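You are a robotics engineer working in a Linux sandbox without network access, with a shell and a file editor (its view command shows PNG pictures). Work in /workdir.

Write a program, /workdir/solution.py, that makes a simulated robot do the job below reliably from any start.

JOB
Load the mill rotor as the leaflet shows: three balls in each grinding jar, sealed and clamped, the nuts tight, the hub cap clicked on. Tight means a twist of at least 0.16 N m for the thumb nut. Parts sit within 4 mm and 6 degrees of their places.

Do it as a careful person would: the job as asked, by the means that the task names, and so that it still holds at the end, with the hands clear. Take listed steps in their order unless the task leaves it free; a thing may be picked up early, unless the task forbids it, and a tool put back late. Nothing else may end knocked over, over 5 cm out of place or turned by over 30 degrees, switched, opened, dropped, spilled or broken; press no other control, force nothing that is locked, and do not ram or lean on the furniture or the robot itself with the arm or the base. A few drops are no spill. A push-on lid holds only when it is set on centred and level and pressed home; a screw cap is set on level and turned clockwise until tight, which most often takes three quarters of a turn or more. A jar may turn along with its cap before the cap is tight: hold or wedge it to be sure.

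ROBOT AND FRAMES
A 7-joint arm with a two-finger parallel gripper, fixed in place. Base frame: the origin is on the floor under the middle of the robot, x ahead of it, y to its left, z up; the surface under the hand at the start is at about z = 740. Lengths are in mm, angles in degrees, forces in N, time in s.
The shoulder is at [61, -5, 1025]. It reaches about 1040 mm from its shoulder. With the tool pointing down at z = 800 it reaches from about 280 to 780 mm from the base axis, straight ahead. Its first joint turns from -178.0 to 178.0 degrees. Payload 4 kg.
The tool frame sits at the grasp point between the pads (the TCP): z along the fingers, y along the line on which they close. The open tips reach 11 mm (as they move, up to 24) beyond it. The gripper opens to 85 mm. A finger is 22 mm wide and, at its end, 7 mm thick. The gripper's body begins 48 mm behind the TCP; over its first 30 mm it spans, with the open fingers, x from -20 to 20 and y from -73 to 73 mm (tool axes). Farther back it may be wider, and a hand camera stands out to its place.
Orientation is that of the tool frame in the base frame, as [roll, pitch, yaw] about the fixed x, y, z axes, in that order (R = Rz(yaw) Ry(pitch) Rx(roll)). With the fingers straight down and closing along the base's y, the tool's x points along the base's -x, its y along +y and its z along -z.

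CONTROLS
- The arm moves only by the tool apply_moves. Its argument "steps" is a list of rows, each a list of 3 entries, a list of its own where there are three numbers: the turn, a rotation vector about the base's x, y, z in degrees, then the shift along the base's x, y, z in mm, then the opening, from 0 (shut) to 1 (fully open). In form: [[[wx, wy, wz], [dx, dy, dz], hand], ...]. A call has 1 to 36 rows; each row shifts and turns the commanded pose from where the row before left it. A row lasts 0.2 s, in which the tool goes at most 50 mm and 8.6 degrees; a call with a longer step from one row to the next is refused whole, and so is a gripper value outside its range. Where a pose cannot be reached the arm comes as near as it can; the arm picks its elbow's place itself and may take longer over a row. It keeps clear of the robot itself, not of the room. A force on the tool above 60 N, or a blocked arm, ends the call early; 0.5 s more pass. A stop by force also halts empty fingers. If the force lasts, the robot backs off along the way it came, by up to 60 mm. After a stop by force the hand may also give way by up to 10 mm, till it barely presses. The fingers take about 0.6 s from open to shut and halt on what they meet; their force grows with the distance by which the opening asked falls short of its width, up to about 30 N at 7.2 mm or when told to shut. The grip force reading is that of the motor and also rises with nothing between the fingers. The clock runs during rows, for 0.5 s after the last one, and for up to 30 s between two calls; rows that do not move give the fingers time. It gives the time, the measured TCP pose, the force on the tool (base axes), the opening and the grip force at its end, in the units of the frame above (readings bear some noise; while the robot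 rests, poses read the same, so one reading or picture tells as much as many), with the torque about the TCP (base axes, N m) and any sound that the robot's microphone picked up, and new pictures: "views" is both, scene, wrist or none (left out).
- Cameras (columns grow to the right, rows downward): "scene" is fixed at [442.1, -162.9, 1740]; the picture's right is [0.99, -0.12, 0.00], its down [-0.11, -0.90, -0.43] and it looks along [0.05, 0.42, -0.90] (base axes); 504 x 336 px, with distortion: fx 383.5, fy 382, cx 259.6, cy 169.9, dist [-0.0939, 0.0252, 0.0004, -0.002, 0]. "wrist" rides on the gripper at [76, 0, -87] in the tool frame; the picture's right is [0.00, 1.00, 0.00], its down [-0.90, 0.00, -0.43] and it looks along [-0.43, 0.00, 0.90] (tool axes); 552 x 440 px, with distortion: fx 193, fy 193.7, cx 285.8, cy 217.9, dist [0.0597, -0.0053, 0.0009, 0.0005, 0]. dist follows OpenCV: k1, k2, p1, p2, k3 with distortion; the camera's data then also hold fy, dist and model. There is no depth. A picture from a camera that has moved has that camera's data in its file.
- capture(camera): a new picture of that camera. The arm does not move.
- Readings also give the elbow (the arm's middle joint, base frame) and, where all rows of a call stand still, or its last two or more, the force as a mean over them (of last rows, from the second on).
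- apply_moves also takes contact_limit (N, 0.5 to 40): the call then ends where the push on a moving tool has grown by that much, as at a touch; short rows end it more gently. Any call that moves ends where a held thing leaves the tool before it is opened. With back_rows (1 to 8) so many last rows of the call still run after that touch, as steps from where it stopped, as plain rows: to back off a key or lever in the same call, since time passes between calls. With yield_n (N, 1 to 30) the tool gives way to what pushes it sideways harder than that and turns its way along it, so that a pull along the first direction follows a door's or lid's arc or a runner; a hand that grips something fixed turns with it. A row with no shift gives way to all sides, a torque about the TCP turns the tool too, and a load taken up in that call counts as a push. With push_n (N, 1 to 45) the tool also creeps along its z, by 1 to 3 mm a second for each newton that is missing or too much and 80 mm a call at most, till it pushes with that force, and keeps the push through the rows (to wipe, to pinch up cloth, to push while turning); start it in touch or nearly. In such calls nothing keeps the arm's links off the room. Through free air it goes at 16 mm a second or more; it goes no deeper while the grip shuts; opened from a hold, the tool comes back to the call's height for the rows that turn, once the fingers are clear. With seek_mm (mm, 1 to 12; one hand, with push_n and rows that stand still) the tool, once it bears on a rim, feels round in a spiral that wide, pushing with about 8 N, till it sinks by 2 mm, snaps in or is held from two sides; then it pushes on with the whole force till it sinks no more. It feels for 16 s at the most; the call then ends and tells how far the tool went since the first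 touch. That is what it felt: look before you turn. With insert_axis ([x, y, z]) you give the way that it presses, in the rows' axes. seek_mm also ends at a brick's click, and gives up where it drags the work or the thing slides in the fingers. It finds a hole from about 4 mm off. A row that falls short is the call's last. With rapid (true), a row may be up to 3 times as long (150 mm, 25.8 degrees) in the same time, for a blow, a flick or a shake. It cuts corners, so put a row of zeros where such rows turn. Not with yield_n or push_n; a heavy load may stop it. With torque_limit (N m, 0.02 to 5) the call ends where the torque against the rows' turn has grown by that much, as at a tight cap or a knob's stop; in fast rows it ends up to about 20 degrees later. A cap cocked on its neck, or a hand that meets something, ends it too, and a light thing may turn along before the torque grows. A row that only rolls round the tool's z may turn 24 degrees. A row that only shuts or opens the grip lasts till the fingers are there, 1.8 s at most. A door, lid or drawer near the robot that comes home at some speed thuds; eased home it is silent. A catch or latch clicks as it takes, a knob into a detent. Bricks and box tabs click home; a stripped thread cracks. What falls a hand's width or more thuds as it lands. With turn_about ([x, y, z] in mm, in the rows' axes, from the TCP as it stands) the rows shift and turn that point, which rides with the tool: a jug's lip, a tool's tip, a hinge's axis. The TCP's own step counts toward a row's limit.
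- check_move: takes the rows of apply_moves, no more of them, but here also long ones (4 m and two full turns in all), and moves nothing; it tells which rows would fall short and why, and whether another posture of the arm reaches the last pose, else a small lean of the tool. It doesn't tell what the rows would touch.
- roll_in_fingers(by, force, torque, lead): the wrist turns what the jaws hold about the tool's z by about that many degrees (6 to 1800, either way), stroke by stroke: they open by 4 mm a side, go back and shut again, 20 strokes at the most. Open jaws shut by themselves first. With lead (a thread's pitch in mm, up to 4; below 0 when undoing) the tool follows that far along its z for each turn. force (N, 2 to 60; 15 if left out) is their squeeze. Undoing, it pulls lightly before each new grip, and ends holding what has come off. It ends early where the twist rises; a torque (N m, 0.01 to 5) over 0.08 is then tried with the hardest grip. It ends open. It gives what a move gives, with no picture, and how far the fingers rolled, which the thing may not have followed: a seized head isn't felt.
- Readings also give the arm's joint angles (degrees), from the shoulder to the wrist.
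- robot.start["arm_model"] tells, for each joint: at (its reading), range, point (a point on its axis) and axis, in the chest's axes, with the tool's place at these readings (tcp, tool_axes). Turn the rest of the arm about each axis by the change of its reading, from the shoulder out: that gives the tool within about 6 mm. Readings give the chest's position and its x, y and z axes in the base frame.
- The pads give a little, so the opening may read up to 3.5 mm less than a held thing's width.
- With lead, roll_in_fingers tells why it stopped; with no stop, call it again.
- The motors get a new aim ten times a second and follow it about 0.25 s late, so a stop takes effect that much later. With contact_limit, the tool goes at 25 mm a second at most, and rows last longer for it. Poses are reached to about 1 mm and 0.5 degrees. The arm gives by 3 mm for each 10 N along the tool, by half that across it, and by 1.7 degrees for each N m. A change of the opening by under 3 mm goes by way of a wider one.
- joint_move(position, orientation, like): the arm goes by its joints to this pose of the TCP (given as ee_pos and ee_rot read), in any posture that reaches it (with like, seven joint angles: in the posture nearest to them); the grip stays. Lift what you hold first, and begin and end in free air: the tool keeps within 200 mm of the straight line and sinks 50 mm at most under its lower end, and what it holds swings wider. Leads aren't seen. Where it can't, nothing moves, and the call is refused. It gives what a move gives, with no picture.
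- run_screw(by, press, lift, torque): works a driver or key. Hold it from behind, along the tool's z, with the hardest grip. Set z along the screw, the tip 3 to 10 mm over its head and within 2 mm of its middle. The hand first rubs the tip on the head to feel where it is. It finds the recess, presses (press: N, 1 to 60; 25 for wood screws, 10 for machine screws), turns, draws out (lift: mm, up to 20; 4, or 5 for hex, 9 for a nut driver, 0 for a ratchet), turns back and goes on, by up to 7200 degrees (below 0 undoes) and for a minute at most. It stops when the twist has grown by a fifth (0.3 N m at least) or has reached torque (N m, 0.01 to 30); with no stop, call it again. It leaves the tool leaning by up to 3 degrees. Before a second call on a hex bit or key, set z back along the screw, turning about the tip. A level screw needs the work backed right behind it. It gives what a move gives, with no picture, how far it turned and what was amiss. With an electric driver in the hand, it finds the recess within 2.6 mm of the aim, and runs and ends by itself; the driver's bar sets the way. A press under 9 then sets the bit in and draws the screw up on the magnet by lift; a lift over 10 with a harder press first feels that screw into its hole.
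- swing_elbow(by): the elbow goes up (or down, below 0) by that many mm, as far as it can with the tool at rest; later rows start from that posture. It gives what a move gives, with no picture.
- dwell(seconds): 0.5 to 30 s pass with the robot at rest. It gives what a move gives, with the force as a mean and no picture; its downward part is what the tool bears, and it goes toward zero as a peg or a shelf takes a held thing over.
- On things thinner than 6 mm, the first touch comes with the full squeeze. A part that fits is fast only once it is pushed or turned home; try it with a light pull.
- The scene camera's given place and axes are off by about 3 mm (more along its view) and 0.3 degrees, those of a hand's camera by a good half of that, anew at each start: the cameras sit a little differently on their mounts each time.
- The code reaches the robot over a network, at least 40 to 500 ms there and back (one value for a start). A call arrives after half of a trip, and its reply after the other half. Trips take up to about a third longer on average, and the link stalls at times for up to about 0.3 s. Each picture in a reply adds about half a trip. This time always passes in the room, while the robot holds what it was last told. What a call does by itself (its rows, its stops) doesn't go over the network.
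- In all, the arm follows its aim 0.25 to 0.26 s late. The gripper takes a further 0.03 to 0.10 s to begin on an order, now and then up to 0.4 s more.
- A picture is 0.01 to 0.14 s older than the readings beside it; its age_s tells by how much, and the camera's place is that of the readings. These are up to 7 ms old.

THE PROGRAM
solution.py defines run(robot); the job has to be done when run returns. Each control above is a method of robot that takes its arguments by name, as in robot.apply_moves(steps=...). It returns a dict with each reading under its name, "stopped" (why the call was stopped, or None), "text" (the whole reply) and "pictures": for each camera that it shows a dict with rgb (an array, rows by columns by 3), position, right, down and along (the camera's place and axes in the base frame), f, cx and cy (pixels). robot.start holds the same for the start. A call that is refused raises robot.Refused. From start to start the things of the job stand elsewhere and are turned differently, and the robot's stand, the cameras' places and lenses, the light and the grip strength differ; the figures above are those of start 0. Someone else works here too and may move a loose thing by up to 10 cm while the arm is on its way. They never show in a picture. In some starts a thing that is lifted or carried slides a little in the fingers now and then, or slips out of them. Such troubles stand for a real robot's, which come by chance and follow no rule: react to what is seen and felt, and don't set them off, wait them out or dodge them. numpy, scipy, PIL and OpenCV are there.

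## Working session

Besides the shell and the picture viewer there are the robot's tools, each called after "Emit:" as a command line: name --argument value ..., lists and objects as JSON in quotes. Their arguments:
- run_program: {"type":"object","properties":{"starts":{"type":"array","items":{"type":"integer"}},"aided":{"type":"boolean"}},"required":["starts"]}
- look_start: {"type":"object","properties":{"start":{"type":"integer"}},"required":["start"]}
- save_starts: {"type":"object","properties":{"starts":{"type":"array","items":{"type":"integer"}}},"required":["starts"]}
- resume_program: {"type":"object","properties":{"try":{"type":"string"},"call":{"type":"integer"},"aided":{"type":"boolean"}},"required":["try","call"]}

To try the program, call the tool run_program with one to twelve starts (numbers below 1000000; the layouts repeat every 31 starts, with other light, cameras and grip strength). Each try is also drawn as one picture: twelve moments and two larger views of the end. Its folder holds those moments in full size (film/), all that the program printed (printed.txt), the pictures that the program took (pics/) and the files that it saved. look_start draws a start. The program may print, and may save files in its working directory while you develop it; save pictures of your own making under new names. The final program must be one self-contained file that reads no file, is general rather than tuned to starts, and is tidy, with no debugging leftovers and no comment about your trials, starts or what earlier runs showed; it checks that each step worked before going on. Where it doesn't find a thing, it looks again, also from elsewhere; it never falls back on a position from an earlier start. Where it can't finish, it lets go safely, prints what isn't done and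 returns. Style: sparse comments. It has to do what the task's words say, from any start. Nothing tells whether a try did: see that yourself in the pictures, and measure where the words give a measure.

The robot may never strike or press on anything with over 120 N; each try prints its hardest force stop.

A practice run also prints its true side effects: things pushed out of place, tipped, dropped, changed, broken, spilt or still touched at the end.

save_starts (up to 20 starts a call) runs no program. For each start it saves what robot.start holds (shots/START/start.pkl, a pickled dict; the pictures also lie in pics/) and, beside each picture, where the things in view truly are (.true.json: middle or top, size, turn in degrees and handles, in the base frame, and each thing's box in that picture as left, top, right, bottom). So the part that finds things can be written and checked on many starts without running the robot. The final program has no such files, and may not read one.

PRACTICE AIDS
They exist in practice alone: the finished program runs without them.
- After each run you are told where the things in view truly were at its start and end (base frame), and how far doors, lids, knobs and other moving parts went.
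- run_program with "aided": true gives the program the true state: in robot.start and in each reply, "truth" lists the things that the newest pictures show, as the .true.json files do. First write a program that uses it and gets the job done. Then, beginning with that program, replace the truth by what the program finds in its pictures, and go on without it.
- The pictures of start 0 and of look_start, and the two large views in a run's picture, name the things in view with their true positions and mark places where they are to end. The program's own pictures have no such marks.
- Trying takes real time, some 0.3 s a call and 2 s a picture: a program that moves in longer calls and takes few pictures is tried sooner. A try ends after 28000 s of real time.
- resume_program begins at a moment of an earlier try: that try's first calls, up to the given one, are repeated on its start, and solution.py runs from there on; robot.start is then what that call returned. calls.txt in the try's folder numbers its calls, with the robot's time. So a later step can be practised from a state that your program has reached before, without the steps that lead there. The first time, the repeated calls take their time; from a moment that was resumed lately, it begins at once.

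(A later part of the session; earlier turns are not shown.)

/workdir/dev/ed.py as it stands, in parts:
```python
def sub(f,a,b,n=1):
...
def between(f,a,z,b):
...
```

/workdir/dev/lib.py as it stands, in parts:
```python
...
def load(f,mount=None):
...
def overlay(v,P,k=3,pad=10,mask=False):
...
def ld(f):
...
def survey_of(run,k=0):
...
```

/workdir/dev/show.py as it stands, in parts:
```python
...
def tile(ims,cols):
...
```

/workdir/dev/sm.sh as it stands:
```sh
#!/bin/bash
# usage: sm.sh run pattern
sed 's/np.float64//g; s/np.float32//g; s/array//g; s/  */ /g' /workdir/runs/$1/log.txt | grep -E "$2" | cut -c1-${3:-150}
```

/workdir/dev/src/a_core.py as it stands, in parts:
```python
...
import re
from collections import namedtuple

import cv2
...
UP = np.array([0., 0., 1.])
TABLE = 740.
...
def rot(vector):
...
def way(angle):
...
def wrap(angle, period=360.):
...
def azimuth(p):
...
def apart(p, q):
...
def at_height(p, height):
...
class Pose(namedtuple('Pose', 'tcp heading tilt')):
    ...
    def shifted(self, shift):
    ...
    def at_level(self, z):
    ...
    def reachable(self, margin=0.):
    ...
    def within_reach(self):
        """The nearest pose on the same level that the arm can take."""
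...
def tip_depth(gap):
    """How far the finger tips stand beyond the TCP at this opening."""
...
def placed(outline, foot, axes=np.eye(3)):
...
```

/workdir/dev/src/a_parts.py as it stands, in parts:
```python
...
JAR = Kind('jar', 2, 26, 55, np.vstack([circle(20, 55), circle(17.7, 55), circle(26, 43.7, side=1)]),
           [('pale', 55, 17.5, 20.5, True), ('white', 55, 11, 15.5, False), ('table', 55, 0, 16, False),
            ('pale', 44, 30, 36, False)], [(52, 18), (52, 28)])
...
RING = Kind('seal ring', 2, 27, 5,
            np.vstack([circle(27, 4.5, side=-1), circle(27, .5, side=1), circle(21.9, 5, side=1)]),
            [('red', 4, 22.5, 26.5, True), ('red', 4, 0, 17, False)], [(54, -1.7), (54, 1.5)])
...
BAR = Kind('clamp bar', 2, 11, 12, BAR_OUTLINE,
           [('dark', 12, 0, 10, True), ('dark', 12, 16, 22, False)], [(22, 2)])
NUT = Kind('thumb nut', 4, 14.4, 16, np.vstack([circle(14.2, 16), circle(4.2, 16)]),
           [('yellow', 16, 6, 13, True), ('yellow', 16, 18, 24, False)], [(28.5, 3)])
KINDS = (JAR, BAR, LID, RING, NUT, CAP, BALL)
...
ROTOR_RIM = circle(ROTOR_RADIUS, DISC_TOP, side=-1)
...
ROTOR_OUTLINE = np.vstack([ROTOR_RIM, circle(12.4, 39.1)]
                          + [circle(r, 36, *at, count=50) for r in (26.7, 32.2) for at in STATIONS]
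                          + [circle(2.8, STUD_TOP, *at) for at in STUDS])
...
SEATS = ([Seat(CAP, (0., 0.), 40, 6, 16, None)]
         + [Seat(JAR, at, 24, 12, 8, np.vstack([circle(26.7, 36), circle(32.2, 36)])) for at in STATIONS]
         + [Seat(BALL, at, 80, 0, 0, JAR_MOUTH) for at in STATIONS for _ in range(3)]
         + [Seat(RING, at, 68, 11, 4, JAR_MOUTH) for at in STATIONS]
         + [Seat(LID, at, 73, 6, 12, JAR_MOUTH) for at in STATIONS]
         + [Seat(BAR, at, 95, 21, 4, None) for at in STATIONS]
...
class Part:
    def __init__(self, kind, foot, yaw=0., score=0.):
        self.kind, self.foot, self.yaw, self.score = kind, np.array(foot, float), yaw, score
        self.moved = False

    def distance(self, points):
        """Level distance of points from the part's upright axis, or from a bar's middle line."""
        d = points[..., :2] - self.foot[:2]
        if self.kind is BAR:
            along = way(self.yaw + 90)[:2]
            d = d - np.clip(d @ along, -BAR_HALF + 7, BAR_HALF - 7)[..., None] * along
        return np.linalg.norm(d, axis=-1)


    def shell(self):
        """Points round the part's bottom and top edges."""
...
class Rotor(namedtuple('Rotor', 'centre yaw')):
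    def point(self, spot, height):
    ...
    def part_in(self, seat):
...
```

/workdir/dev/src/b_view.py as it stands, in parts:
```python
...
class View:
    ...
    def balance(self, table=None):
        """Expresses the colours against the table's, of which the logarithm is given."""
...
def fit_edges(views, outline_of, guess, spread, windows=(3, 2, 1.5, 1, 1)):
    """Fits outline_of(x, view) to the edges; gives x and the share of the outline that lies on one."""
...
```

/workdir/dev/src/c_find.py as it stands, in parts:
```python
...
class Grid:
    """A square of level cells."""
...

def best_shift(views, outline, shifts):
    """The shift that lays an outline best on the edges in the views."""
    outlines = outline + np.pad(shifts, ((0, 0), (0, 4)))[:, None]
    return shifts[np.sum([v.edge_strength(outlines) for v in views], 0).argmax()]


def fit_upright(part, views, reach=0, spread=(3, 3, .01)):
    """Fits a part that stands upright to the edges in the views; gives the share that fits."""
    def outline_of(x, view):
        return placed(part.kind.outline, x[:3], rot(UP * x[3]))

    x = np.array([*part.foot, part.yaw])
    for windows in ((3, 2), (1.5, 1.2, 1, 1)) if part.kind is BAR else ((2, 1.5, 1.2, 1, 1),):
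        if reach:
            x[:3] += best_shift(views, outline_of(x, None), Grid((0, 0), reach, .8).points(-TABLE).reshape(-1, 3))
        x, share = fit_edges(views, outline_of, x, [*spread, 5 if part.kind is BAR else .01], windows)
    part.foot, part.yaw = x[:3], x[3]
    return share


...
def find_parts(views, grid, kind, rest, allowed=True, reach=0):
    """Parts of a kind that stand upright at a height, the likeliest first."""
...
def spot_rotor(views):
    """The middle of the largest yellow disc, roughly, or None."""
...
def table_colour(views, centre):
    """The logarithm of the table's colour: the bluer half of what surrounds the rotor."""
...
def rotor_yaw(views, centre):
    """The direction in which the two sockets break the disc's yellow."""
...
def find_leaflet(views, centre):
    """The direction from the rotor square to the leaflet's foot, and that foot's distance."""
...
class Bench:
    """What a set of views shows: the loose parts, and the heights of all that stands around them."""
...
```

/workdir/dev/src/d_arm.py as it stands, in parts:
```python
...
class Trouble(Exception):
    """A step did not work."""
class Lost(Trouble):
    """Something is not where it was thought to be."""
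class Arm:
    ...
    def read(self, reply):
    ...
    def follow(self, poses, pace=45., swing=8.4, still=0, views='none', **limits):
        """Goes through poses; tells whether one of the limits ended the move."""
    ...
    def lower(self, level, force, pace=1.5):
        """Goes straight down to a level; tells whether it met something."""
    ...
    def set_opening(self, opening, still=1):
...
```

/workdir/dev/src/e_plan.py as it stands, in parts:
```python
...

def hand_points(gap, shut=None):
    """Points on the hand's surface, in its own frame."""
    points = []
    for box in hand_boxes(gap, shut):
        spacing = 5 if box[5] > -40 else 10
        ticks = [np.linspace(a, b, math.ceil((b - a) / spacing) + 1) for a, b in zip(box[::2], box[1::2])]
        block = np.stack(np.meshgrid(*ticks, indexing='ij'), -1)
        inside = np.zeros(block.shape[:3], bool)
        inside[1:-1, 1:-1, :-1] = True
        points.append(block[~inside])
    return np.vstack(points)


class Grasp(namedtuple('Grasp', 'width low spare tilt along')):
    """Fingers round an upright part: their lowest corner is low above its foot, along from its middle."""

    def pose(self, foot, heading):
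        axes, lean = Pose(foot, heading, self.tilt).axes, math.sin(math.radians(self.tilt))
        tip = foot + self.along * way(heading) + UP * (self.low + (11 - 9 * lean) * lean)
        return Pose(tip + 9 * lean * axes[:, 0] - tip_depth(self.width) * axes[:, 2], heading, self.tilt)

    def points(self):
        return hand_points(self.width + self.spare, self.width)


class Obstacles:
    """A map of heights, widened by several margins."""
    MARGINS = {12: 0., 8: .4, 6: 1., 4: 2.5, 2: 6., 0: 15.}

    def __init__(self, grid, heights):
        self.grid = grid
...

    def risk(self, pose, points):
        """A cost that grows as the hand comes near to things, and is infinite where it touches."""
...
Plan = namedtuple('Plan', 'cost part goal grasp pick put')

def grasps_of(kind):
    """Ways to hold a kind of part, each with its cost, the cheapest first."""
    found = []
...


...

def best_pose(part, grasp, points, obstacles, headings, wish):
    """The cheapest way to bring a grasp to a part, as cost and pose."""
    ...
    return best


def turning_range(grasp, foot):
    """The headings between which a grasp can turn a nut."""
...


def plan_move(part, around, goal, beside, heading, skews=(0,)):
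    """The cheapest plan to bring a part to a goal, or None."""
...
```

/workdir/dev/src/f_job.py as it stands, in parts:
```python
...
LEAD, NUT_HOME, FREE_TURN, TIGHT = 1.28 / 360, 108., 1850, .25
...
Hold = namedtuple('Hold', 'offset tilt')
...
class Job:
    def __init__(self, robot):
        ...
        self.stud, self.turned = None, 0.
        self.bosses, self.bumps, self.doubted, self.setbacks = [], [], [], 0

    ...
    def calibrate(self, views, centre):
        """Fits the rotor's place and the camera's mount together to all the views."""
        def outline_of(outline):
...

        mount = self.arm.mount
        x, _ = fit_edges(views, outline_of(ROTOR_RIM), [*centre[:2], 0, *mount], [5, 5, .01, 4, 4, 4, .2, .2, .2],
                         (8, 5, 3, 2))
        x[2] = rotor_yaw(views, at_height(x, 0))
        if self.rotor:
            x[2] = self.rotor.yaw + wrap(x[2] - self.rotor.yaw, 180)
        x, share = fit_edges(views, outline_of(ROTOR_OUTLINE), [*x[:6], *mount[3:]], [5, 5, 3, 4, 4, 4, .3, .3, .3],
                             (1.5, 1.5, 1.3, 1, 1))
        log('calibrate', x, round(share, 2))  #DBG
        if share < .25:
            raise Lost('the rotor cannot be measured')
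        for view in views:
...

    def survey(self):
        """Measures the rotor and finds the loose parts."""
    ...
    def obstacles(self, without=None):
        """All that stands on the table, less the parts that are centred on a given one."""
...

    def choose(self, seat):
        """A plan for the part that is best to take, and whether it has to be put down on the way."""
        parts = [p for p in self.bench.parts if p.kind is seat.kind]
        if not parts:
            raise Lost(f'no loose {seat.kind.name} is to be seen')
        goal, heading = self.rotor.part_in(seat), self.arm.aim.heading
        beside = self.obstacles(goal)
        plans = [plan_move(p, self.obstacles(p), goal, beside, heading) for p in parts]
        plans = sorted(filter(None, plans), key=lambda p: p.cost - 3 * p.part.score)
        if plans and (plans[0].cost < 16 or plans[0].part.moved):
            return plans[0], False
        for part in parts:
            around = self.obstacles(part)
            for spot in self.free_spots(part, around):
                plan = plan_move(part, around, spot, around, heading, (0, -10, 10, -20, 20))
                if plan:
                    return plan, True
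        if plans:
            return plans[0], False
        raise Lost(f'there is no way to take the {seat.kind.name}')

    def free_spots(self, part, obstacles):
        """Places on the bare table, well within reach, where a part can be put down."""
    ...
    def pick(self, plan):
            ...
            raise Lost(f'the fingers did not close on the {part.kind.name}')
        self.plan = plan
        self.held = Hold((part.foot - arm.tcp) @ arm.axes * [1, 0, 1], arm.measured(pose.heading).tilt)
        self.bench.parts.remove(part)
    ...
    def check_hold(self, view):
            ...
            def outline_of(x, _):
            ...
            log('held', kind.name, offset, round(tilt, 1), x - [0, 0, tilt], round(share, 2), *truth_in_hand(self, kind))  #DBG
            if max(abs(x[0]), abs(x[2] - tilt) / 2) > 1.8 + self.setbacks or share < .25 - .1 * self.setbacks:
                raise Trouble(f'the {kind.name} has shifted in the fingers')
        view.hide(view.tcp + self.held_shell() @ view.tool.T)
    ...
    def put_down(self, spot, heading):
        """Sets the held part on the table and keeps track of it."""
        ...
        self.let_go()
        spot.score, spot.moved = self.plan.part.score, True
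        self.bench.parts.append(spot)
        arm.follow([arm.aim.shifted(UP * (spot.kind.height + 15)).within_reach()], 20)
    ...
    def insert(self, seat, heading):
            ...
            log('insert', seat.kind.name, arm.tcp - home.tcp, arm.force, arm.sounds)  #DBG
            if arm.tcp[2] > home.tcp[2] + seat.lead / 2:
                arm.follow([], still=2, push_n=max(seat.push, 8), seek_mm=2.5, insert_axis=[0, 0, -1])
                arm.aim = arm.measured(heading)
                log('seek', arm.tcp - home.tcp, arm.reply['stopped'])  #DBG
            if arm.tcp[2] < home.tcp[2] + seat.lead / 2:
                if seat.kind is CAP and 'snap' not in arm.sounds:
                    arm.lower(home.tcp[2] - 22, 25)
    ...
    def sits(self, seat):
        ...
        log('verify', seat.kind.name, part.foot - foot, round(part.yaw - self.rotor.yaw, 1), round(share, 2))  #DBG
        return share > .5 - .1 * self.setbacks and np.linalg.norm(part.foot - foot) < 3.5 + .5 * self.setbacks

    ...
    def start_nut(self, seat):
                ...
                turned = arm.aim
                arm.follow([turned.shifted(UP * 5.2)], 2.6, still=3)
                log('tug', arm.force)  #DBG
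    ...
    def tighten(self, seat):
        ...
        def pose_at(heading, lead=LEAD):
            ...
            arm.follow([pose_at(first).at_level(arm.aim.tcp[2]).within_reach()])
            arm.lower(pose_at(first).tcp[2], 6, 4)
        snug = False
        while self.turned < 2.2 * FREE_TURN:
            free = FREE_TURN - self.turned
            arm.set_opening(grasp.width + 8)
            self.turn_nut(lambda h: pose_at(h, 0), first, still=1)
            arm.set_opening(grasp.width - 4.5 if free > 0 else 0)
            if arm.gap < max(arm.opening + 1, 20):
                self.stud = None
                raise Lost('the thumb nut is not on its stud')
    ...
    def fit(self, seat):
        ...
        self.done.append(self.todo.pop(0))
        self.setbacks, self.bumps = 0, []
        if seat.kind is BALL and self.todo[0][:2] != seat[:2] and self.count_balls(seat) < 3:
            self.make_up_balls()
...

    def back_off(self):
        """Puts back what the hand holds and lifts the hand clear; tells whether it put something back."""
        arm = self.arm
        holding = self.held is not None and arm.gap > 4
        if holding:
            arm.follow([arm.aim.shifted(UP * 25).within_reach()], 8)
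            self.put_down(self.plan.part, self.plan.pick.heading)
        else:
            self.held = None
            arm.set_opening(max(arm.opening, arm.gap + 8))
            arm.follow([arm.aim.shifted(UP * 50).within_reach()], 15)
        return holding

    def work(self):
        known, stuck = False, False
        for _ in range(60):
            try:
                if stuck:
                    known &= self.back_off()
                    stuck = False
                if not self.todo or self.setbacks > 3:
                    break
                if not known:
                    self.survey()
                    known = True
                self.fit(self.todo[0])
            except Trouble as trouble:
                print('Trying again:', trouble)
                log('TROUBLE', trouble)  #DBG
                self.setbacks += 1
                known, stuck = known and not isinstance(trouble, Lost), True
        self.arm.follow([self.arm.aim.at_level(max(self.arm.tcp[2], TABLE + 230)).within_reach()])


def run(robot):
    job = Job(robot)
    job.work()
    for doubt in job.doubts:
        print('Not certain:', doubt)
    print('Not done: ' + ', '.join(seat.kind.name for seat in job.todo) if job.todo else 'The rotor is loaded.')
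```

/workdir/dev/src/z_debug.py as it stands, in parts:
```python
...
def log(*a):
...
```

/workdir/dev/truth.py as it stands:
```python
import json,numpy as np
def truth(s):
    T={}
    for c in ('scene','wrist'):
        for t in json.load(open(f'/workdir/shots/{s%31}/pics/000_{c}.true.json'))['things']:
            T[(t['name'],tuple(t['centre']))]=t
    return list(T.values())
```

```bash
cd /workdir; c(){ sed -n "$2" runs/017_start$1/calls.log | sed 's/  */ /g; s/; the commanded.*//' | cut -c1-190; echo; }; c 4 '275,279p'; c 10 '158,166p'; c 11 '159,163p;193,199p;235,240p;255,260p;433,437p'; cd dev; ./sm.sh 017_start11 "^ (lid|clamp|thumb)|bench" 130 | head -24
```

```text
275 631.6 5 {'contact_limit': 6} [645.9 121.4 768.6] [-178.5, -15.8, 131.5] F [0.4, -0.8, 0.1] [0.0, -0.03, -0.01] g 42.7 0.1 el 1132 j7 101.6 
276 633.4 1 [645.9 121.6 768.8] [-178.5, -15.8, 131.6] F [-0.4, -0.1, 0.5] [0.02, -0.02, -0.01] g 28.9 29.8 el 1132 j7 101.6 
277 634.9 2 [645.9 121.7 783.2] [-178.5, -15.8, 131.6] F [-0.1, 0.2, -0.7] [-0.04, 0.01, 0.0] g 28.9 29.7 el 1141 j7 101.7 
278 638.1 11 [704.7 294. 911.6] [-178.5, -15.6, 99.3] F [0.0, 0.1, 0.8] [0.0, 0.03, -0.01] g 0.1 21.4 el 1163 j7 70.7 thud 
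279 639.8 1 [704.7 294. 911.7] [-178.5, -15.7, 99.3] F [0.2, 0.6, -0.7] [0.02, -0.01, 0.01] g 8.0 0.0 el 1163 j7 70.7 

158 292.5 1 [393.5 408.8 778.9] [-179.9, -0.1, 30.6] F [0.6, -0.7, 1.1] [0.08, -0.01, -0.01] g 27.6 22.1 el 1311 j7 -30.2 
159 293.5 2 [393.1 409.1 793. ] [-179.9, -0.1, 30.5] F [0.5, 0.1, -0.5] [0.0, 0.04, -0.05] g 16.5 2.0 el 1317 j7 -30.0 
160 294.6 4 [393.4 409.2 798.6] [180.0, -0.1, 30.5] F [-0.1, 0.8, -0.4] [0.01, -0.01, 0.0] g 0.0 11.9 el 1318 j7 -29.9 stopped in row 3: the held thing left the tool
161 295.6 1 [393.3 409.2 798.6] [180.0, -0.1, 30.6] F [0.2, 0.1, -0.1] [0.02, 0.02, 0.03] g 8.1 0.1 el 1318 j7 -29.9 
162 297.1 4 [393. 410. 850.2] [-179.9, -0.1, 30.5] F [-0.6, 0.9, -0.1] [-0.02, -0.03, 0.02] g 8.1 0.0 el 1340 j7 -28.9 
163 298.7 5 [ 391.6 408.5 1050.9] [-179.9, -0.2, 30.5] F [0.5, -0.1, -0.4] [-0.04, -0.01, 0.01] g 8.1 0.1 el 1386 j7 -25.8 
164 301.5 6 [ 616.8 275.7 1051.2] [-179.9, 0.0, 26.3] F [-0.4, 0.6, 0.1] [-0.01, -0.02, -0.01] g 85.2 0.1 el 1307 j7 -2.7 
165 303.9 4 [617.1 276.3 958.7] [180.0, -7.9, 26.6] F [-0.2, 0.0, 0.9] [0.0, 0.0, 0.0] g 85.2 0.0 el 1340 j7 -6.4 
166 307.1 12 [617.5 276.9 914.7] [179.9, 0.3, 106.3] F [-0.3, 1.1, 0.2] [-0.05, -0.02, 0.05] g 85.2 0.0 el 1285 j7 67.0 

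159 299.3 3 {'contact_limit': 6} [458.2 322.1 777.7] [179.8, 0.0, -21.3] F [-0.3, -1.0, -0.4] [0.03, -0.02, 0.01] g 42.1 0.1 el 1266 j7 -22.1 
160 300.4 1 [458.3 322.4 778.1] [179.9, -0.1, -21.2] F [0.6, -0.2, -0.1] [0.02, 0.07, -0.04] g 27.9 38.3 el 1266 j7 -22.1 
161 301.5 2 [458.6 323.3 792.6] [179.8, 0.0, -21.2] F [-0.1, 1.1, -2.0] [-0.03, -0.01, 0.0] g 27.9 38.6 el 1272 j7 -22.5 
162 304.0 13 [574.6 272.8 910.7] [179.3, -0.2, -21.9] F [1.1, -2.9, -0.2] [0.24, 0.09, -0.03] g 0.0 28.7 el 1279 j7 -24.0 thud stopped in row 9: the held thing left the tool
163 305.1 1 [571.1 277.5 910.9] [179.5, -0.1, -21.5] F [0.2, -0.6, -0.1] [-0.03, 0.0, 0.0] g 8.0 0.1 el 1282 j7 -24.0 
193 377.1 2 [818.4 81.1 792.9] [179.5, -23.9, 69.9] F [-1.2, -0.1, 0.4] [-0.02, 0.04, 0.01] g 35.8 0.0 el 1132 j7 84.6 
194 378.0 1 [815. 79.7 788. ] [179.5, -23.9, 69.9] F [-0.4, 1.0, 0.2] [0.0, 0.03, -0.02] g 35.8 0.1 el 1137 j7 86.4 
195 379.5 4 {'contact_limit': 6} [813.8 79.4 768.8] [179.6, -23.9, 69.8] F [-0.6, -0.7, -0.6] [-0.05, 0.02, -0.02] g 35.8 0.0 el 1126 j7 87.5 
196 380.6 1 [814. 79.4 769.3] [179.6, -23.9, 69.8] F [0.6, 0.4, 1.1] [-0.06, -0.02, 0.01] g 22.0 39.1 el 1126 j7 87.5 
197 381.8 2 [815.1 79.2 783.4] [179.6, -23.9, 69.8] F [-0.7, -0.1, 0.4] [0.0, 0.04, 0.0] g 1.3 2.8 el 1132 j7 86.4 
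198 382.9 1 [815. 79.1 783. ] [179.6, -23.9, 69.8] F [0.1, -0.8, -0.7] [0.04, -0.03, 0.02] g 10.4 0.2 el 1132 j7 86.4 
199 384.4 4 [814. 79. 831.] [179.6, -23.8, 69.9] F [0.1, 0.3, -0.3] [0.0, -0.03, -0.03] g 10.4 0.1 el 1149 j7 83.6 
235 474.9 2 [480.8 306. 790.4] [179.4, 0.0, 5.7] F [-0.5, -0.3, 0.3] [-0.03, -0.02, -0.02] g 36.2 0.0 el 1288 j7 -0.3 
236 475.9 1 [478.9 307.9 785.3] [179.4, 0.1, 5.7] F [0.8, -1.0, -0.8] [0.03, -0.02, 0.03] g 36.2 0.1 el 1285 j7 -0.3 
237 477.4 4 {'contact_limit': 6} [478.9 306.6 767.1] [179.4, 0.1, 5.7] F [0.9, -0.3, -0.5] [0.02, 0.02, 0.01] g 36.2 0.0 el 1281 j7 0.7 
238 478.5 1 [479. 306.4 767.1] [179.4, 0.1, 5.7] F [-0.9, -0.2, 0.7] [0.04, -0.05, -0.02] g 22.0 38.8 el 1276 j7 0.7 
239 479.6 2 [478.9 306.7 782.1] [179.5, 0.0, 5.7] F [0.4, -0.1, 0.0] [-0.01, -0.02, 0.0] g 0.0 22.5 el 1286 j7 -0.2 
240 480.7 1 [479. 306.6 782. ] [179.5, 0.0, 5.7] F [0.6, 0.3, -0.2] [0.0, -0.01, -0.04] g 8.0 0.1 el 1287 j7 -0.2 
255 526.2 2 [479.1 304.7 787.1] [179.6, 0.0, 3.0] F [0.8, -0.9, 0.5] [0.0, 0.01, 0.01] g 36.3 0.0 el 1261 j7 4.8 
256 527.1 1 [480.9 305.6 783.8] [179.5, 0.0, 3.0] F [0.5, -0.1, -0.1] [-0.02, -0.05, 0.0] g 36.3 0.0 el 1260 j7 4.9 
257 528.6 4 {'contact_limit': 6} [480.8 306.9 766.9] [179.6, 0.0, 3.0] F [-0.4, 0.8, 0.0] [0.0, -0.02, 0.03] g 36.3 0.1 el 1252 j7 5.4 
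258 529.8 1 [480.9 306.9 766.9] [179.6, 0.0, 3.0] F [-0.3, 0.4, -0.2] [-0.03, 0.0, 0.02] g 22.1 38.8 el 1252 j7 5.4 
259 531.0 2 [479.6 306.7 781. ] [179.6, 0.0, 3.0] F [0.1, -0.3, -0.4] [0.03, 0.01, 0.01] g 1.8 2.6 el 1260 j7 4.6 
260 532.0 1 [479.8 306.5 781. ] [179.6, 0.0, 3.0] F [-0.4, 1.0, -0.1] [-0.03, 0.03, 0.0] g 9.8 0.0 el 1261 j7 4.6 
433 983.6 1 [ 710.6 -117.9 767.2] [179.5, 0.3, 109.8] F [0.1, 0.5, 0.5] [-0.01, -0.01, -0.01] g 28.2 38.6 el 1150 j7 95.7 
434 984.7 2 [ 711. -117.9 781.3] [179.5, 0.3, 109.8] F [-0.1, -0.5, -0.8] [0.0, -0.02, -0.01] g 28.2 39.1 el 1158 j7 96.2 
435 986.7 15 [710.6 -51.3 912.6] [179.2, -0.2, 119.5] F [0.5, 4.5, 1.5] [-0.47, 0.02, 0.0] g 0.0 31.0 el 1218 j7 104.1 stopped in row 7: the held thing left the tool
436 987.9 1 [711. -57.1 912.1] [179.3, -0.1, 119.2] F [0.4, 0.5, -0.1] [0.0, -0.04, 0.01] g 8.0 0.2 el 1216 j7 104.3 
437 989.5 4 [709.3 -56.7 961.8] [179.2, 0.0, 119.2] F [-0.5, -0.4, -0.6] [-0.01, 0.0, 0.04] g 8.0 0.1 el 1238 j7 107.1 

 clamp bar 0.80[818. 86. 740.] 0.64[819. -32. 740.] 0.20[ 965. -149. 740.] 
 lid 0.81[511. 233. 740.] 0.66[456. 320. 740.] 0.22[366. 231. 748.] 
 thumb nut 0.97[676. -47. 740.] 0.97[750. 6. 740.] 0.96[ 712. -119. 740.] 0.74[563. -83. 740.] 0.23[ 800. -240. 740.] 
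[10 bench t=33 call 12]
 clamp bar 0.82[819. 86. 740.] 0.63[819. -32. 740.] 0.29[302. 151. 740.] 
 lid 0.65[450. 319. 740.] 0.24[365. 233. 748.] 
 thumb nut 0.99[750. 7. 740.] 0.98[677. -47. 740.] 0.97[ 712. -119. 740.] 0.74[563. -84. 740.] 0.17[903. -26. 740.] 
[53 bench t=336 call 176]
 clamp bar 0.81[819. 85. 740.] 0.65[819. -32. 740.] 0.20[ 966. -149. 740.] 
 lid 0.20[366. 232. 748.] 
 thumb nut 0.98[750. 6. 740.] 0.97[676. -47. 740.] 0.97[ 712. -119. 740.] 0.68[563. -84. 740.] 0.20[ 802. -243. 740.] 
[67 bench t=417 call 211]
 clamp bar 0.83[480. 306. 740.] 0.21[ 964. -150. 740.] 
 lid 0.18[365. 232. 748.] 
 thumb nut 0.99[750. 7. 740.] 0.97[676. -46. 740.] 0.97[ 712. -119. 740.] 0.73[563. -83. 740.] 0.27[ 977. -322. 740.] 
[82 bench t=512 call 253]
 clamp bar 0.79[479. 307. 740.] 0.20[ 964. -149. 740.] 
 lid 0.25[366. 232. 748.] 
 thumb nut 0.97[749. 6. 740.] 0.96[676. -47. 740.] 0.95[ 712. -119. 740.] 0.70[563. -84. 740.] 0.26[ 976. -322. 740.] 
[93 bench t=566 call 273]
 clamp bar 0.21[ 986. -170. 740.] 
 lid 0.29[366. 231. 748.] 
 thumb nut 0.97[750. 6. 740.] 0.94[ 712. -119. 740.] 0.67[563. -84. 740.] 0.27[ 976. -323. 740.] 0.18[ 799. -129. 740.] 
[108 bench t=664 call 315]
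```

```bash
cd /workdir/dev; cat > t20.py <<'E'
from lib import *
K={k.name:k for k in KINDS}
ims=[]
for f in sys.argv[1:]:
    f=glob.glob(f'/workdir/runs/{f}*.pkl')[0]; v=ld(f); d=v.d
    if 'seat' in d:
        k,spot,h=d['seat']; R=Rotor(*d['rotor']); p=Part(K[k],R.point(spot,NUT_HOME if k=='thumb nut' else h),R.yaw); s=fit_upright(p,[v],2.4,(1.5,1.5,1))
    else:
        P=d['part']; k=P['kind']; g=Grid(P['foot'],90,1.5); near=np.linalg.norm(g.xy-P['foot'][:2],axis=-1)<12
        p=find_parts([v],g,K[k],P['foot'][2]-TABLE,near,9.6)[0]; s=p.dbg
    n={'jar':'grinding jar','lid':'grinding jar lid'}.get(k,k)
    t=min([t for t in d['truth'] if t['name']==n],key=lambda t:apart(t['centre'],p.foot),default=None)
    print(f[14:],p.foot,round(p.yaw,1),s,t and (t['centre'],t['foot_top_z']))
    im=overlay(v,placed(p.kind.outline,p.foot,rot(UP*p.yaw)),3,22); s=min(440/im.shape[0],500/im.shape[1]); ims.append(cv2.resize(im,None,fx=s,fy=s))
cv2.imwrite('/workdir/v/a.png',tile(ims,4))
E
python3 t20.py 017_start14/036 017_start27/036 017_start10/060 017_start10/082
```

```text
017_start14/036_done.pkl [719.76 148.8  807.62] 137.1 0.42696629213483145 ([722.0, 151.0, 816.0], [805.0, 828.0])
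017_start27/036_done.pkl [534.9  119.64 806.49] 81.6 0.6741573033707865 ([536.0, 120.0, 810.0], [808.0, 813.0])
017_start10/060_hover.pkl [753.4  215.69 740.  ] 133.8 (np.float64(0.58), 0.93, 1) ([753.0, 216.0, 746.0], [740.0, 752.0])
017_start10/082_hover.pkl [756.18 213.71 740.  ] 139.0 (np.float64(0.39), 0.47, 1) ([754.0, 216.0, 746.0], [740.0, 752.0])
```

View /workdir/v/a.png

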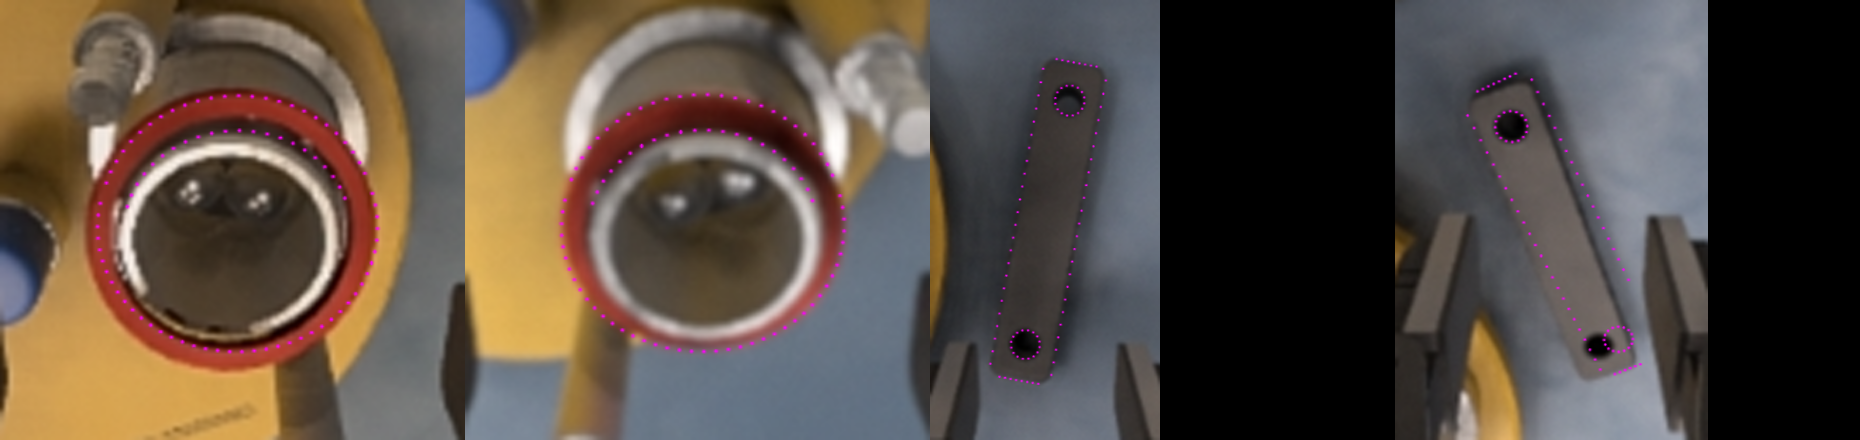

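```bash
cd /workdir/dev; cat > st.py <<'E'
import glob,re,sys,numpy as np,collections
np.set_printoptions(precision=2,suppress=True,linewidth=200)
S=collections.defaultdict(list); V=collections.defaultdict(list); H=collections.defaultdict(list); HV=collections.defaultdict(list)
num=lambda s:[float(x) for x in re.findall(r'-?\d+\.?\d*(?:e-?\d+)?',s.replace('float64','').replace('float32',''))]
for f in sorted(sum([glob.glob(f'/workdir/runs/{p}*/log.txt') for p in sys.argv[1:]],[])):
    L=open(f).read().split('\n'); run=f.split('/')[-2]
    for i,l in enumerate(L):
        if m:=re.match(r'insert (.*?) \[(.*?)\]',l):
            S[m[1]].append(num(m[2]))
            for n in L[i+1:i+3]:
                if n.startswith('seek'): print(run,m[1],num(m[2]),n[:70])
        if m:=re.match(r'nut touch True \[(.*?)\]',l): S['nut'].append(num(m[1]))
        if m:=re.match(r'verify (.*?) (\[.*)',l): V[m[1]].append(num(m[2]))
        if m:=re.match(r'held (.*?) (\[.*?)(TRUE.*)?$',l): H[m[1]].append(num(m[2])[4:8])
        if m:=re.match(r'hover (.*?) (\[.*)',l): HV[m[1]].append(num(m[2])[-1] if len(num(m[2]))>3 else 0)
for k,v in S.items():
    v=np.array(v); print('insert',k,len(v),'lat rms/max',np.sqrt((v[:,:2]**2).sum(1).mean()).round(2),np.hypot(*v[:,:2].T).max().round(2),'z',np.percentile(v[:,2],[0,10,50,90,100]))
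for k,v in V.items():
    v=np.array(v); print('verify',k,len(v),'off',np.sort(np.linalg.norm(v[:,:3],axis=1))[-4:],'z',v[:,2].min(),v[:,2].max(),'share',np.sort(v[:,-1])[:5])
for k,v in H.items():
    v=np.array(v); print('held',k,len(v),'x',np.sort(abs(v[:,0]))[-3:],'tilt',np.sort(abs(v[:,2]))[-3:],'share',np.sort(v[:,-1])[:4])
for k,v in HV.items(): print('hover',k,np.sort(v)[:6])
E
python3 st.py 017
```

```text
017_start1 jar [-0.19, -0.44, 8.2] seek [-0.09 -0.14 -0.9 ] None
017_start14 seal ring [0.71, -1.54, 10.8] seek [-0.19 -1.94  4.8 ] stopped in row 2: it sank and bears again, or
017_start14 seal ring [-0.12, -0.89, 11.0] seek [-0.82 -1.49 -0.3 ] None
017_start4 seal ring [-0.23, 1.27, 9.2] seek [-0.03 -1.53 -1.1 ] stopped in row 2: it sank and bears again, or
insert hub cap 12 lat rms/max 0.56 1.45 z [-4.1  -0.5   0.    0.18  0.3 ]
insert jar 24 lat rms/max 0.78 1.36 z [-0.2  -0.17  0.05  2.73  8.2 ]
insert seal ring 26 lat rms/max 0.87 1.7 z [-0.2  -0.11  0.1   4.75 11.  ]
insert lid 24 lat rms/max 0.83 1.39 z [-0.3  -0.27  0.01  0.17  0.3 ]
insert clamp bar 22 lat rms/max 0.69 1.0 z [0.2  0.31 0.5  0.8  4.38]
insert nut 37 lat rms/max 0.54 1.25 z [-1.5  -1.   -0.4   0.14  2.4 ]
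verify hub cap 12 off [0.46 0.46 0.64 0.86] z -0.47 0.28 share [0.71 0.86 0.9  0.9  0.9 ]
verify jar 24 off [1.13 1.19 1.34 1.35] z -0.19 0.9 share [0.64 0.66 0.67 0.68 0.68]
verify seal ring 26 off [2.71 2.99 3.55 3.58] z -1.83 -0.38 share [0.43 0.54 0.54 0.54 0.56]
verify lid 24 off [1.75 1.84 2.03 2.3 ] z -0.57 0.74 share [0.75 0.78 0.78 0.81 0.84]
verify clamp bar 22 off [2.22 2.28 2.94 3.13] z -1.57 0.89 share [0.58 0.6  0.61 0.62 0.64]
verify thumb nut 36 off [0.6  0.66 0.69 0.74] z -0.22 0.5 share [0.61 0.71 0.71 0.73 0.76]
held hub cap 12 x [0.61 0.63 0.93] tilt [0.53 0.69 1.1 ] share [0.72 0.82 0.89 0.89]
held jar 24 x [1.21 1.27 1.44] tilt [0.86 1.01 1.07] share [0.57 0.68 0.7  0.7 ]
held seal ring 26 x [0.97 1.38 1.48] tilt [1.8  2.06 2.25] share [0.58 0.59 0.6  0.6 ]
held lid 24 x [0.59 0.65 0.86] tilt [1.58 1.87 2.73] share [0.33 0.46 0.47 0.48]
held clamp bar 22 x [0.72 0.75 1.27] tilt [2.02 2.44 2.88] share [0.59 0.62 0.62 0.67]
held thumb nut 37 x [0.77 0.78 0.91] tilt [0.94 1.06 1.46] share [0.54 0.57 0.62 0.71]
hover hub cap [0.   0.5  0.55 0.72 0.76 0.79]
hover jar [0.53 0.54 0.63 0.69 0.7  0.72]
hover ball [0.51 0.62 0.64 0.66 0.68 0.69]
hover seal ring [0.69 0.75 0.76 0.78 0.81 0.81]
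hover lid [0.65 0.66 0.7  0.79 0.8  0.83]
hover clamp bar [0.27 0.28 0.35 0.38 0.48 0.53]
hover thumb nut [0.45 0.54 0.6  0.9  0.9  0.92]
```

```bash
cd /workdir/dev; python3 - <<'E'
from ed import *
sub('a_core.py',"from collections import namedtuple\n","from collections import Counter, namedtuple\nfrom functools import lru_cache\n")
sub('e_plan.py',"def hand_points(","@lru_cache(256)\ndef hand_points(")
between('e_plan.py',"class Grasp(","class Obstacles",'''class Grasp(namedtuple('Grasp', 'width low spare tilt along skew')):
    """Fingers round an upright part: their lowest corner is low above its foot, along from its middle.
    A bar that is taken askew swings into line as they close."""

    def pose(self, foot, heading):
        axes, lean = Pose(foot, heading, self.tilt).axes, math.sin(math.radians(self.tilt))
        tip = foot + self.along * way(heading - self.skew) + UP * (self.low + (11 - 9 * lean) * lean)
        return Pose(tip + 9 * lean * axes[:, 0] - tip_depth(self.width) * axes[:, 2], heading, self.tilt)

    def points(self):
        """All that needs room, in the hand's frame."""
        points = hand_points(self.width + self.spare, self.width)
        for skew in np.linspace(0, self.skew, 4)[:3 if self.skew else 0]:
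            pose = self._replace(skew=skew).pose(0 * UP, skew)
            points = np.vstack([points, (Part(BAR, 6 * UP, 90).shell() - pose.tcp) @ pose.axes])
        return points


''')
between('e_plan.py',"def grasps_of","def best_pose",'''def grasps_of(kind, rough):
    """Ways to hold a kind of part, each with its cost, the cheapest first. Rough ones only serve to fetch it."""
    found = []
    for (rank, (width, low)), tilt, along, skew, (spare, cost) in product(
            enumerate(kind.grips), range(0, 65 if rough else 41, 8), (0, -15, 15, -30, 30, -45) if kind is BAR else (0,),
            range(-30, 31, 10) if kind is BAR and rough else (0,), ((14, 0), (8, 2))):
        lean, slope, slant = math.sin(math.radians(tilt)), math.tan(math.radians(tilt)), math.radians(abs(skew))
        spare += round(width / math.cos(slant) - width + (22 + 10 * slope) * math.tan(slant))
        if low + (11 - 9 * lean) * lean < kind.height - 2.5:
            found.append((cost + 2 * rank + tilt / 12 + (tilt / 25) ** 2 + abs(along) / 8 + abs(skew) / 5,
                          Grasp(width, low, spare, tilt, along, skew)))
    return sorted(found)


def headings_for(part, skew=0):
    """Headings from which the fingers fit round a part, each with its cost."""
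    middle = azimuth(part.foot)
    if part.kind is BAR:
        return [(0., middle + wrap(part.yaw + side + skew - middle)) for side in (90, -90)]
    return [(0., middle + turn) for turn in np.arange(-140, 141, 10.)]


''')
sub('a_core.py',"from functools import lru_cache\n","from functools import lru_cache\nfrom itertools import product\n")
between('e_plan.py',"def best_pose","def turning_range",'''def best_pose(part, grasp, obstacles, headings, wish):
    """The cheapest way to bring a grasp to a part, as cost and pose."""
    best = (math.inf, None)
    for cost, heading in sorted((c + abs(h - wish) / 70, h) for c, h in headings):
        pose = grasp.pose(part.foot, heading)
        if cost < best[0] and pose.reachable(4) and pose.shifted(40 * UP).reachable():
            best = min(best, (cost + obstacles.risk(pose, grasp.points()), pose), key=lambda b: b[0])
    return best


''')
between('e_plan.py',"def plan_move",None,'''def plan_move(part, around, goal, beside, heading, rough=False):
    """The cheapest plan to bring a part to a goal; without any, the cost is infinite."""
    best = Plan(math.inf, part, goal, None, None, None)
    for cost, grasp in grasps_of(part.kind, rough):
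        if cost >= best.cost:
            break
        goal_headings = headings_for(goal)
        if part.kind is NUT and not rough:
            last, first = turning_range(grasp, goal.foot)
            goal_headings = [(600 / (first - last), first)] if first - last > 60 else []
        pick_cost, pick = best_pose(part, grasp, around, headings_for(part, grasp.skew), heading)
        if cost + pick_cost < best.cost:
            put_cost, put = best_pose(goal, grasp._replace(skew=0), beside, goal_headings, pick.heading)
            best = min(best, Plan(cost + pick_cost + put_cost, part, goal, grasp, pick, put), key=lambda p: p.cost)
    return best
''')
between('f_job.py',"    def choose(","    def free_spots",'''    def choose(self, seat):
        """A plan for the part that is best to take, and whether it has to be put down on the way."""
        goal, heading = self.rotor.part_in(seat), self.arm.aim.heading
        beside, options = self.obstacles(goal), []
        for part in (p for p in self.bench.parts if p.kind is seat.kind):
            around, doubt = self.obstacles(part), 40 * max(.45 - part.score, 0)
            plan = plan_move(part, around, goal, beside, heading)
            options.append((plan.cost + doubt, plan, False))
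            for spot in self.free_spots(part, around) if plan.cost > 12 else ():
                fetch = plan_move(part, around, spot, around, heading, rough=True)
                options.append((fetch.cost + plan_move(spot, around, goal, beside, heading).cost + doubt, fetch, True))
        if not options:
            raise Lost(f'no loose {seat.kind.name} is to be seen')
        cost, plan, staged = min(options, key=lambda option: option[0])
        if cost == math.inf:
            raise Lost(f'there is no way to take the {seat.kind.name}')
        return plan, staged

''')
sub('a_parts.py',"        self.moved = False\n","")
sub('a_parts.py',"        return np.linalg.norm(d, axis=-1)\n\n\n","        return np.linalg.norm(d, axis=-1)\n\n")
sub('f_job.py',"        spot.score, spot.moved = self.plan.part.score, True\n","        spot.score = self.plan.part.score\n")
sub('f_job.py',"""        self.plan = plan
        self.held = Hold(""","""        part.foot = part.foot + grasp.along * (way(pose.heading - grasp.skew) - way(pose.heading))
        part.yaw += grasp.skew
        self.plan = plan
        self.held = Hold(""")
# setbacks
sub('f_job.py',"self.bosses, self.bumps, self.doubted, self.setbacks = [], [], [], 0","self.bosses, self.bumps, self.doubted, self.setbacks = [], [], [], Counter()")
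sub('f_job.py',"""            if max(abs(x[0]), abs(x[2] - tilt) / 2) > 1.8 + self.setbacks or share < .25 - .1 * self.setbacks:
                raise Trouble(f'the {kind.name} has shifted in the fingers')""","""            complaint = f'the {kind.name} has shifted in the fingers'
            leeway = self.setbacks[complaint]
            if max(abs(x[0]), abs(x[2] - tilt) / 2) > 2 + leeway or share < .25 - .1 * leeway:
                raise Trouble(complaint)""")
sub('f_job.py',"""        return share > .5 - .1 * self.setbacks and np.linalg.norm(part.foot - foot) < 3.5 + .5 * self.setbacks""","""        leeway = self.setbacks[f'the {seat.kind.name} sits badly']
        return share > .48 - .07 * leeway and np.linalg.norm(part.foot - foot) < 4.5""")
sub('f_job.py',"        self.setbacks, self.bumps = 0, []\n","        self.setbacks, self.bumps = Counter(), []\n")
between('f_job.py',"    def back_off(","def run(",'''    def back_off(self):
        """Puts back what the hand holds and lifts the hand clear; tells whether it put something back."""
        arm = self.arm
        arm.follow([], still=4)
        if self.held is None or arm.gap < 4:
            self.held = None
            arm.set_opening(max(arm.opening, arm.gap + 8))
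            arm.follow([arm.aim.shifted(UP * 50).within_reach()], 15)
            return False
        arm.follow([arm.aim.shifted(UP * 25).within_reach()], 8)
        spot, heading = self.plan.part, self.plan.pick.heading
        if spot.kind is RING:
            spot = (self.free_spots(spot, self.obstacles()) + [spot])[0]
            heading = azimuth(spot.foot)
        self.put_down(spot, heading)
        return True

    def work(self):
        known, stuck = False, False
        for _ in range(80):
            try:
                if stuck:
                    known &= self.back_off()
                    stuck = False
                if not self.todo or sum(self.setbacks.values()) > 7:
                    arm = self.arm
                    arm.follow([arm.aim.at_level(max(arm.tcp[2], TABLE + 230)).within_reach()])
                    return
                if not known:
                    self.survey()
                    known = True
                self.fit(self.todo[0])
            except Trouble as trouble:
                print('Trying again:', trouble)
                log('TROUBLE', trouble)  #DBG
                self.setbacks[str(trouble)] += 1
                known, stuck = known and not isinstance(trouble, Lost), True


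''')
# insertion depth
sub('f_job.py',"""            if arm.tcp[2] > home.tcp[2] + seat.lead / 2:
                arm.follow([], still=2""","""            deep = home.tcp[2] + (5 if seat.kind in (JAR, BAR) else 3)
            if arm.tcp[2] > deep:
                arm.follow([], still=2""")
sub('f_job.py',"            if arm.tcp[2] < home.tcp[2] + seat.lead / 2:\n","            if arm.tcp[2] < deep:\n")
# nut
sub('f_job.py',"arm.follow([turned.shifted(UP * 5.2)], 2.6, still=3)","arm.follow([turned.shifted(UP * 6)], 3, still=3)")
sub('f_job.py',"""            arm.lower(pose_at(first).tcp[2], 6, 4)
        snug = False""","""        else:
            arm.set_opening(grasp.width + 8)
        arm.lower(pose_at(arm.aim.heading, 0).tcp[2], 6, 4)
        arm.follow([pose_at(arm.aim.heading, 0)])
        snug = False""")
# calibration
between('f_job.py',"        mount = self.arm.mount\n        x, _ = fit_edges","        log('calibrate'",'''        mount = self.arm.mount
        play = [.3] * 3 + [.03] * 3 if self.done else [4] * 3 + [.3] * 3
        centre = centre + best_shift(views, placed(ROTOR_RIM, centre), level_shifts(32, 1.6))
        x, _ = fit_edges(views, outline_of(ROTOR_RIM), [*centre[:2], 0, *mount], [5, 5, .01, *play], (6, 4, 3, 2))
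        x[2] = rotor_yaw(views, at_height(x, 0))
        if self.rotor:
            turned = wrap(x[2] - self.rotor.yaw, 180)
            x[2] = self.rotor.yaw + turned * (abs(turned) > 8 or apart(x, self.rotor.centre) > 3)
        x, share = fit_edges(views, outline_of(ROTOR_OUTLINE), [*x[:6], *mount[3:]], [5, 5, 3, *play],
                             (1.5, 1.5, 1.3, 1, 1))
''')
sub('c_find.py',"def best_shift(",'''def level_shifts(reach, step):
    return Grid((0, 0), reach, step).points(-TABLE).reshape(-1, 3)


def best_shift(''')
sub('c_find.py',"Grid((0, 0), reach, .8).points(-TABLE).reshape(-1, 3))","level_shifts(reach, .8))")
E
python3 build.py
cat > t21.py <<'E'
from lib import *
log=lambda *a: print('   ',*a)
class A: pass
for run,first in (('017_start5',None),('017_start27',None),('017_start11',None)):
    fs=sorted(glob.glob(f'/workdir/runs/{run}/*.pkl'))
    starts=[i for i,f in enumerate(fs) if 'survey' in f and (i==0 or 'survey' not in fs[i-1])]
    for i in [starts[0],starts[-1]]:
        V=[ld(f) if pickle.load(open(f,'rb'))['tablelog'] is not None else load(f) for f in fs[i:i+3]]
        d=V[0].d; j=Job.__new__(Job); j.arm=A(); j.arm.mount=d['mount']; j.rotor=d['rotor'] and Rotor(*d['rotor']); j.done=[1]*(i>0)
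        c=spot_rotor([V[0].balance()]); t=table_colour(V,c); V=[v.balance(t) for v in V]
        print(run,i,c,j.rotor); j.calibrate(V,c)
E
python3 t21.py
```

```text
1338 lines
017_start5 0 [ 590. -180.  740.] None
017_start5 98 [ 595. -185.  740.] Rotor(centre=array([ 592.32, -178.07,  740.  ]), yaw=np.float64(46.220470195593506))
017_start27 0 [550. 175. 740.] None
017_start27 69 [550. 155. 740.] Rotor(centre=array([546.6 , 177.15, 740.  ]), yaw=np.float64(81.54279596126922))
017_start11 0 [680. 180. 740.] None
017_start11 135 [680. 185. 740.] Rotor(centre=array([677.26, 173.62, 740.  ]), yaw=np.float64(43.655094223947536))
```

```bash
cd /workdir/dev; cat log.txt | tail -6; rm log.txt; cat >> lib.py <<'E'
log=lambda *a: print('   ',*a)
class _A: pass
def job_of(run,k=0,ndone=None):
    """A Job with the bench of the k-th survey."""
    V,B=survey_of(run,k); j=Job.__new__(Job); j.arm=_A(); j.arm.aim=Pose(UP,20,0); j.rotor=Rotor(*B['rotor'])
    j.bench=Bench(V,j.rotor.centre,find_leaflet(V[:3],j.rotor.centre),{k.name:k.count for k in KINDS},[])
    j.bench.parts=[p for p in j.bench.parts if p.score>.35]
    j.done,j.todo=SEATS[:ndone],SEATS[ndone:]; j.bosses=[]; j.bumps=[]; j.V=V
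    return j
E
cat > t22.py <<'E'
from lib import *
import time
for run,k,n in (('017_start1',1,14),('017_start10',2,14),('017_start14',2,14),('016_start12',1,13),('017_start4',-1,18),('016_start22',1,0)):
    j=job_of(run,k,n); t=time.time()
    try:
        p,st=j.choose(j.todo[0]); print(run,p.part.foot,round(p.cost,1),st,tuple(p.grasp),round(p.pick.heading),round(p.put.heading),p.goal.foot,round(time.time()-t,1))
    except Lost as e: print(run,e,round(time.time()-t,1))
E
python3 t22.py; python3 t10.py 017_start4/$(ls ../runs/017_start4 | grep bench | tail -1 | cut -c1-3) 017_start14/073 017_start1/059
```

```text
calibrate [ 592.39 -178.18   46.09   75.18   -0.9   -89.63  -20.3   -19.75   88.5 ] 0.92
calibrate [ 592.52 -177.65   46.14   74.96   -0.81  -89.78  -20.19  -19.75   88.24] 0.46
calibrate [546.63 177.08  81.48  73.09  -1.21 -89.13 -19.91 -19.91  88.52] 0.91
calibrate [546.7  177.16  81.74  73.03  -1.43 -88.98 -19.94 -19.89  88.45] 0.44
calibrate [677.63 173.64  44.41  75.9    1.75 -90.46 -20.32 -19.85  87.85] 0.92
calibrate [677.46 173.79  43.68  76.32   2.56 -90.49 -20.3  -20.05  88.28] 0.47
017_start1 [881.35 189.57 740.  ] 15.7 True (22, 2, 26, 32, 30, -20) 40 -21 [514.82 374.12 740.  ] 0.6
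017_start10 [753.08 216.23 740.  ] 21.4 True (22, 2, 13, 32, -45, 10) 54 -15 [446.93 385.93 740.  ] 2.2
017_start14 [945.6   20.53 740.  ] 15.0 True (22, 2, 27, 48, -15, 20) -40 -28 [502.7  272.63 740.  ] 0.1
016_start12 [793.3  103.97 740.  ] 5.4 False (22, 2, 14, 16, -15, 0) 47 45 [739.72 165.37 835.  ] 0.5
017_start4 there is no way to take the thumb nut 0.2
016_start22 there is no way to take the hub cap 0.2
```

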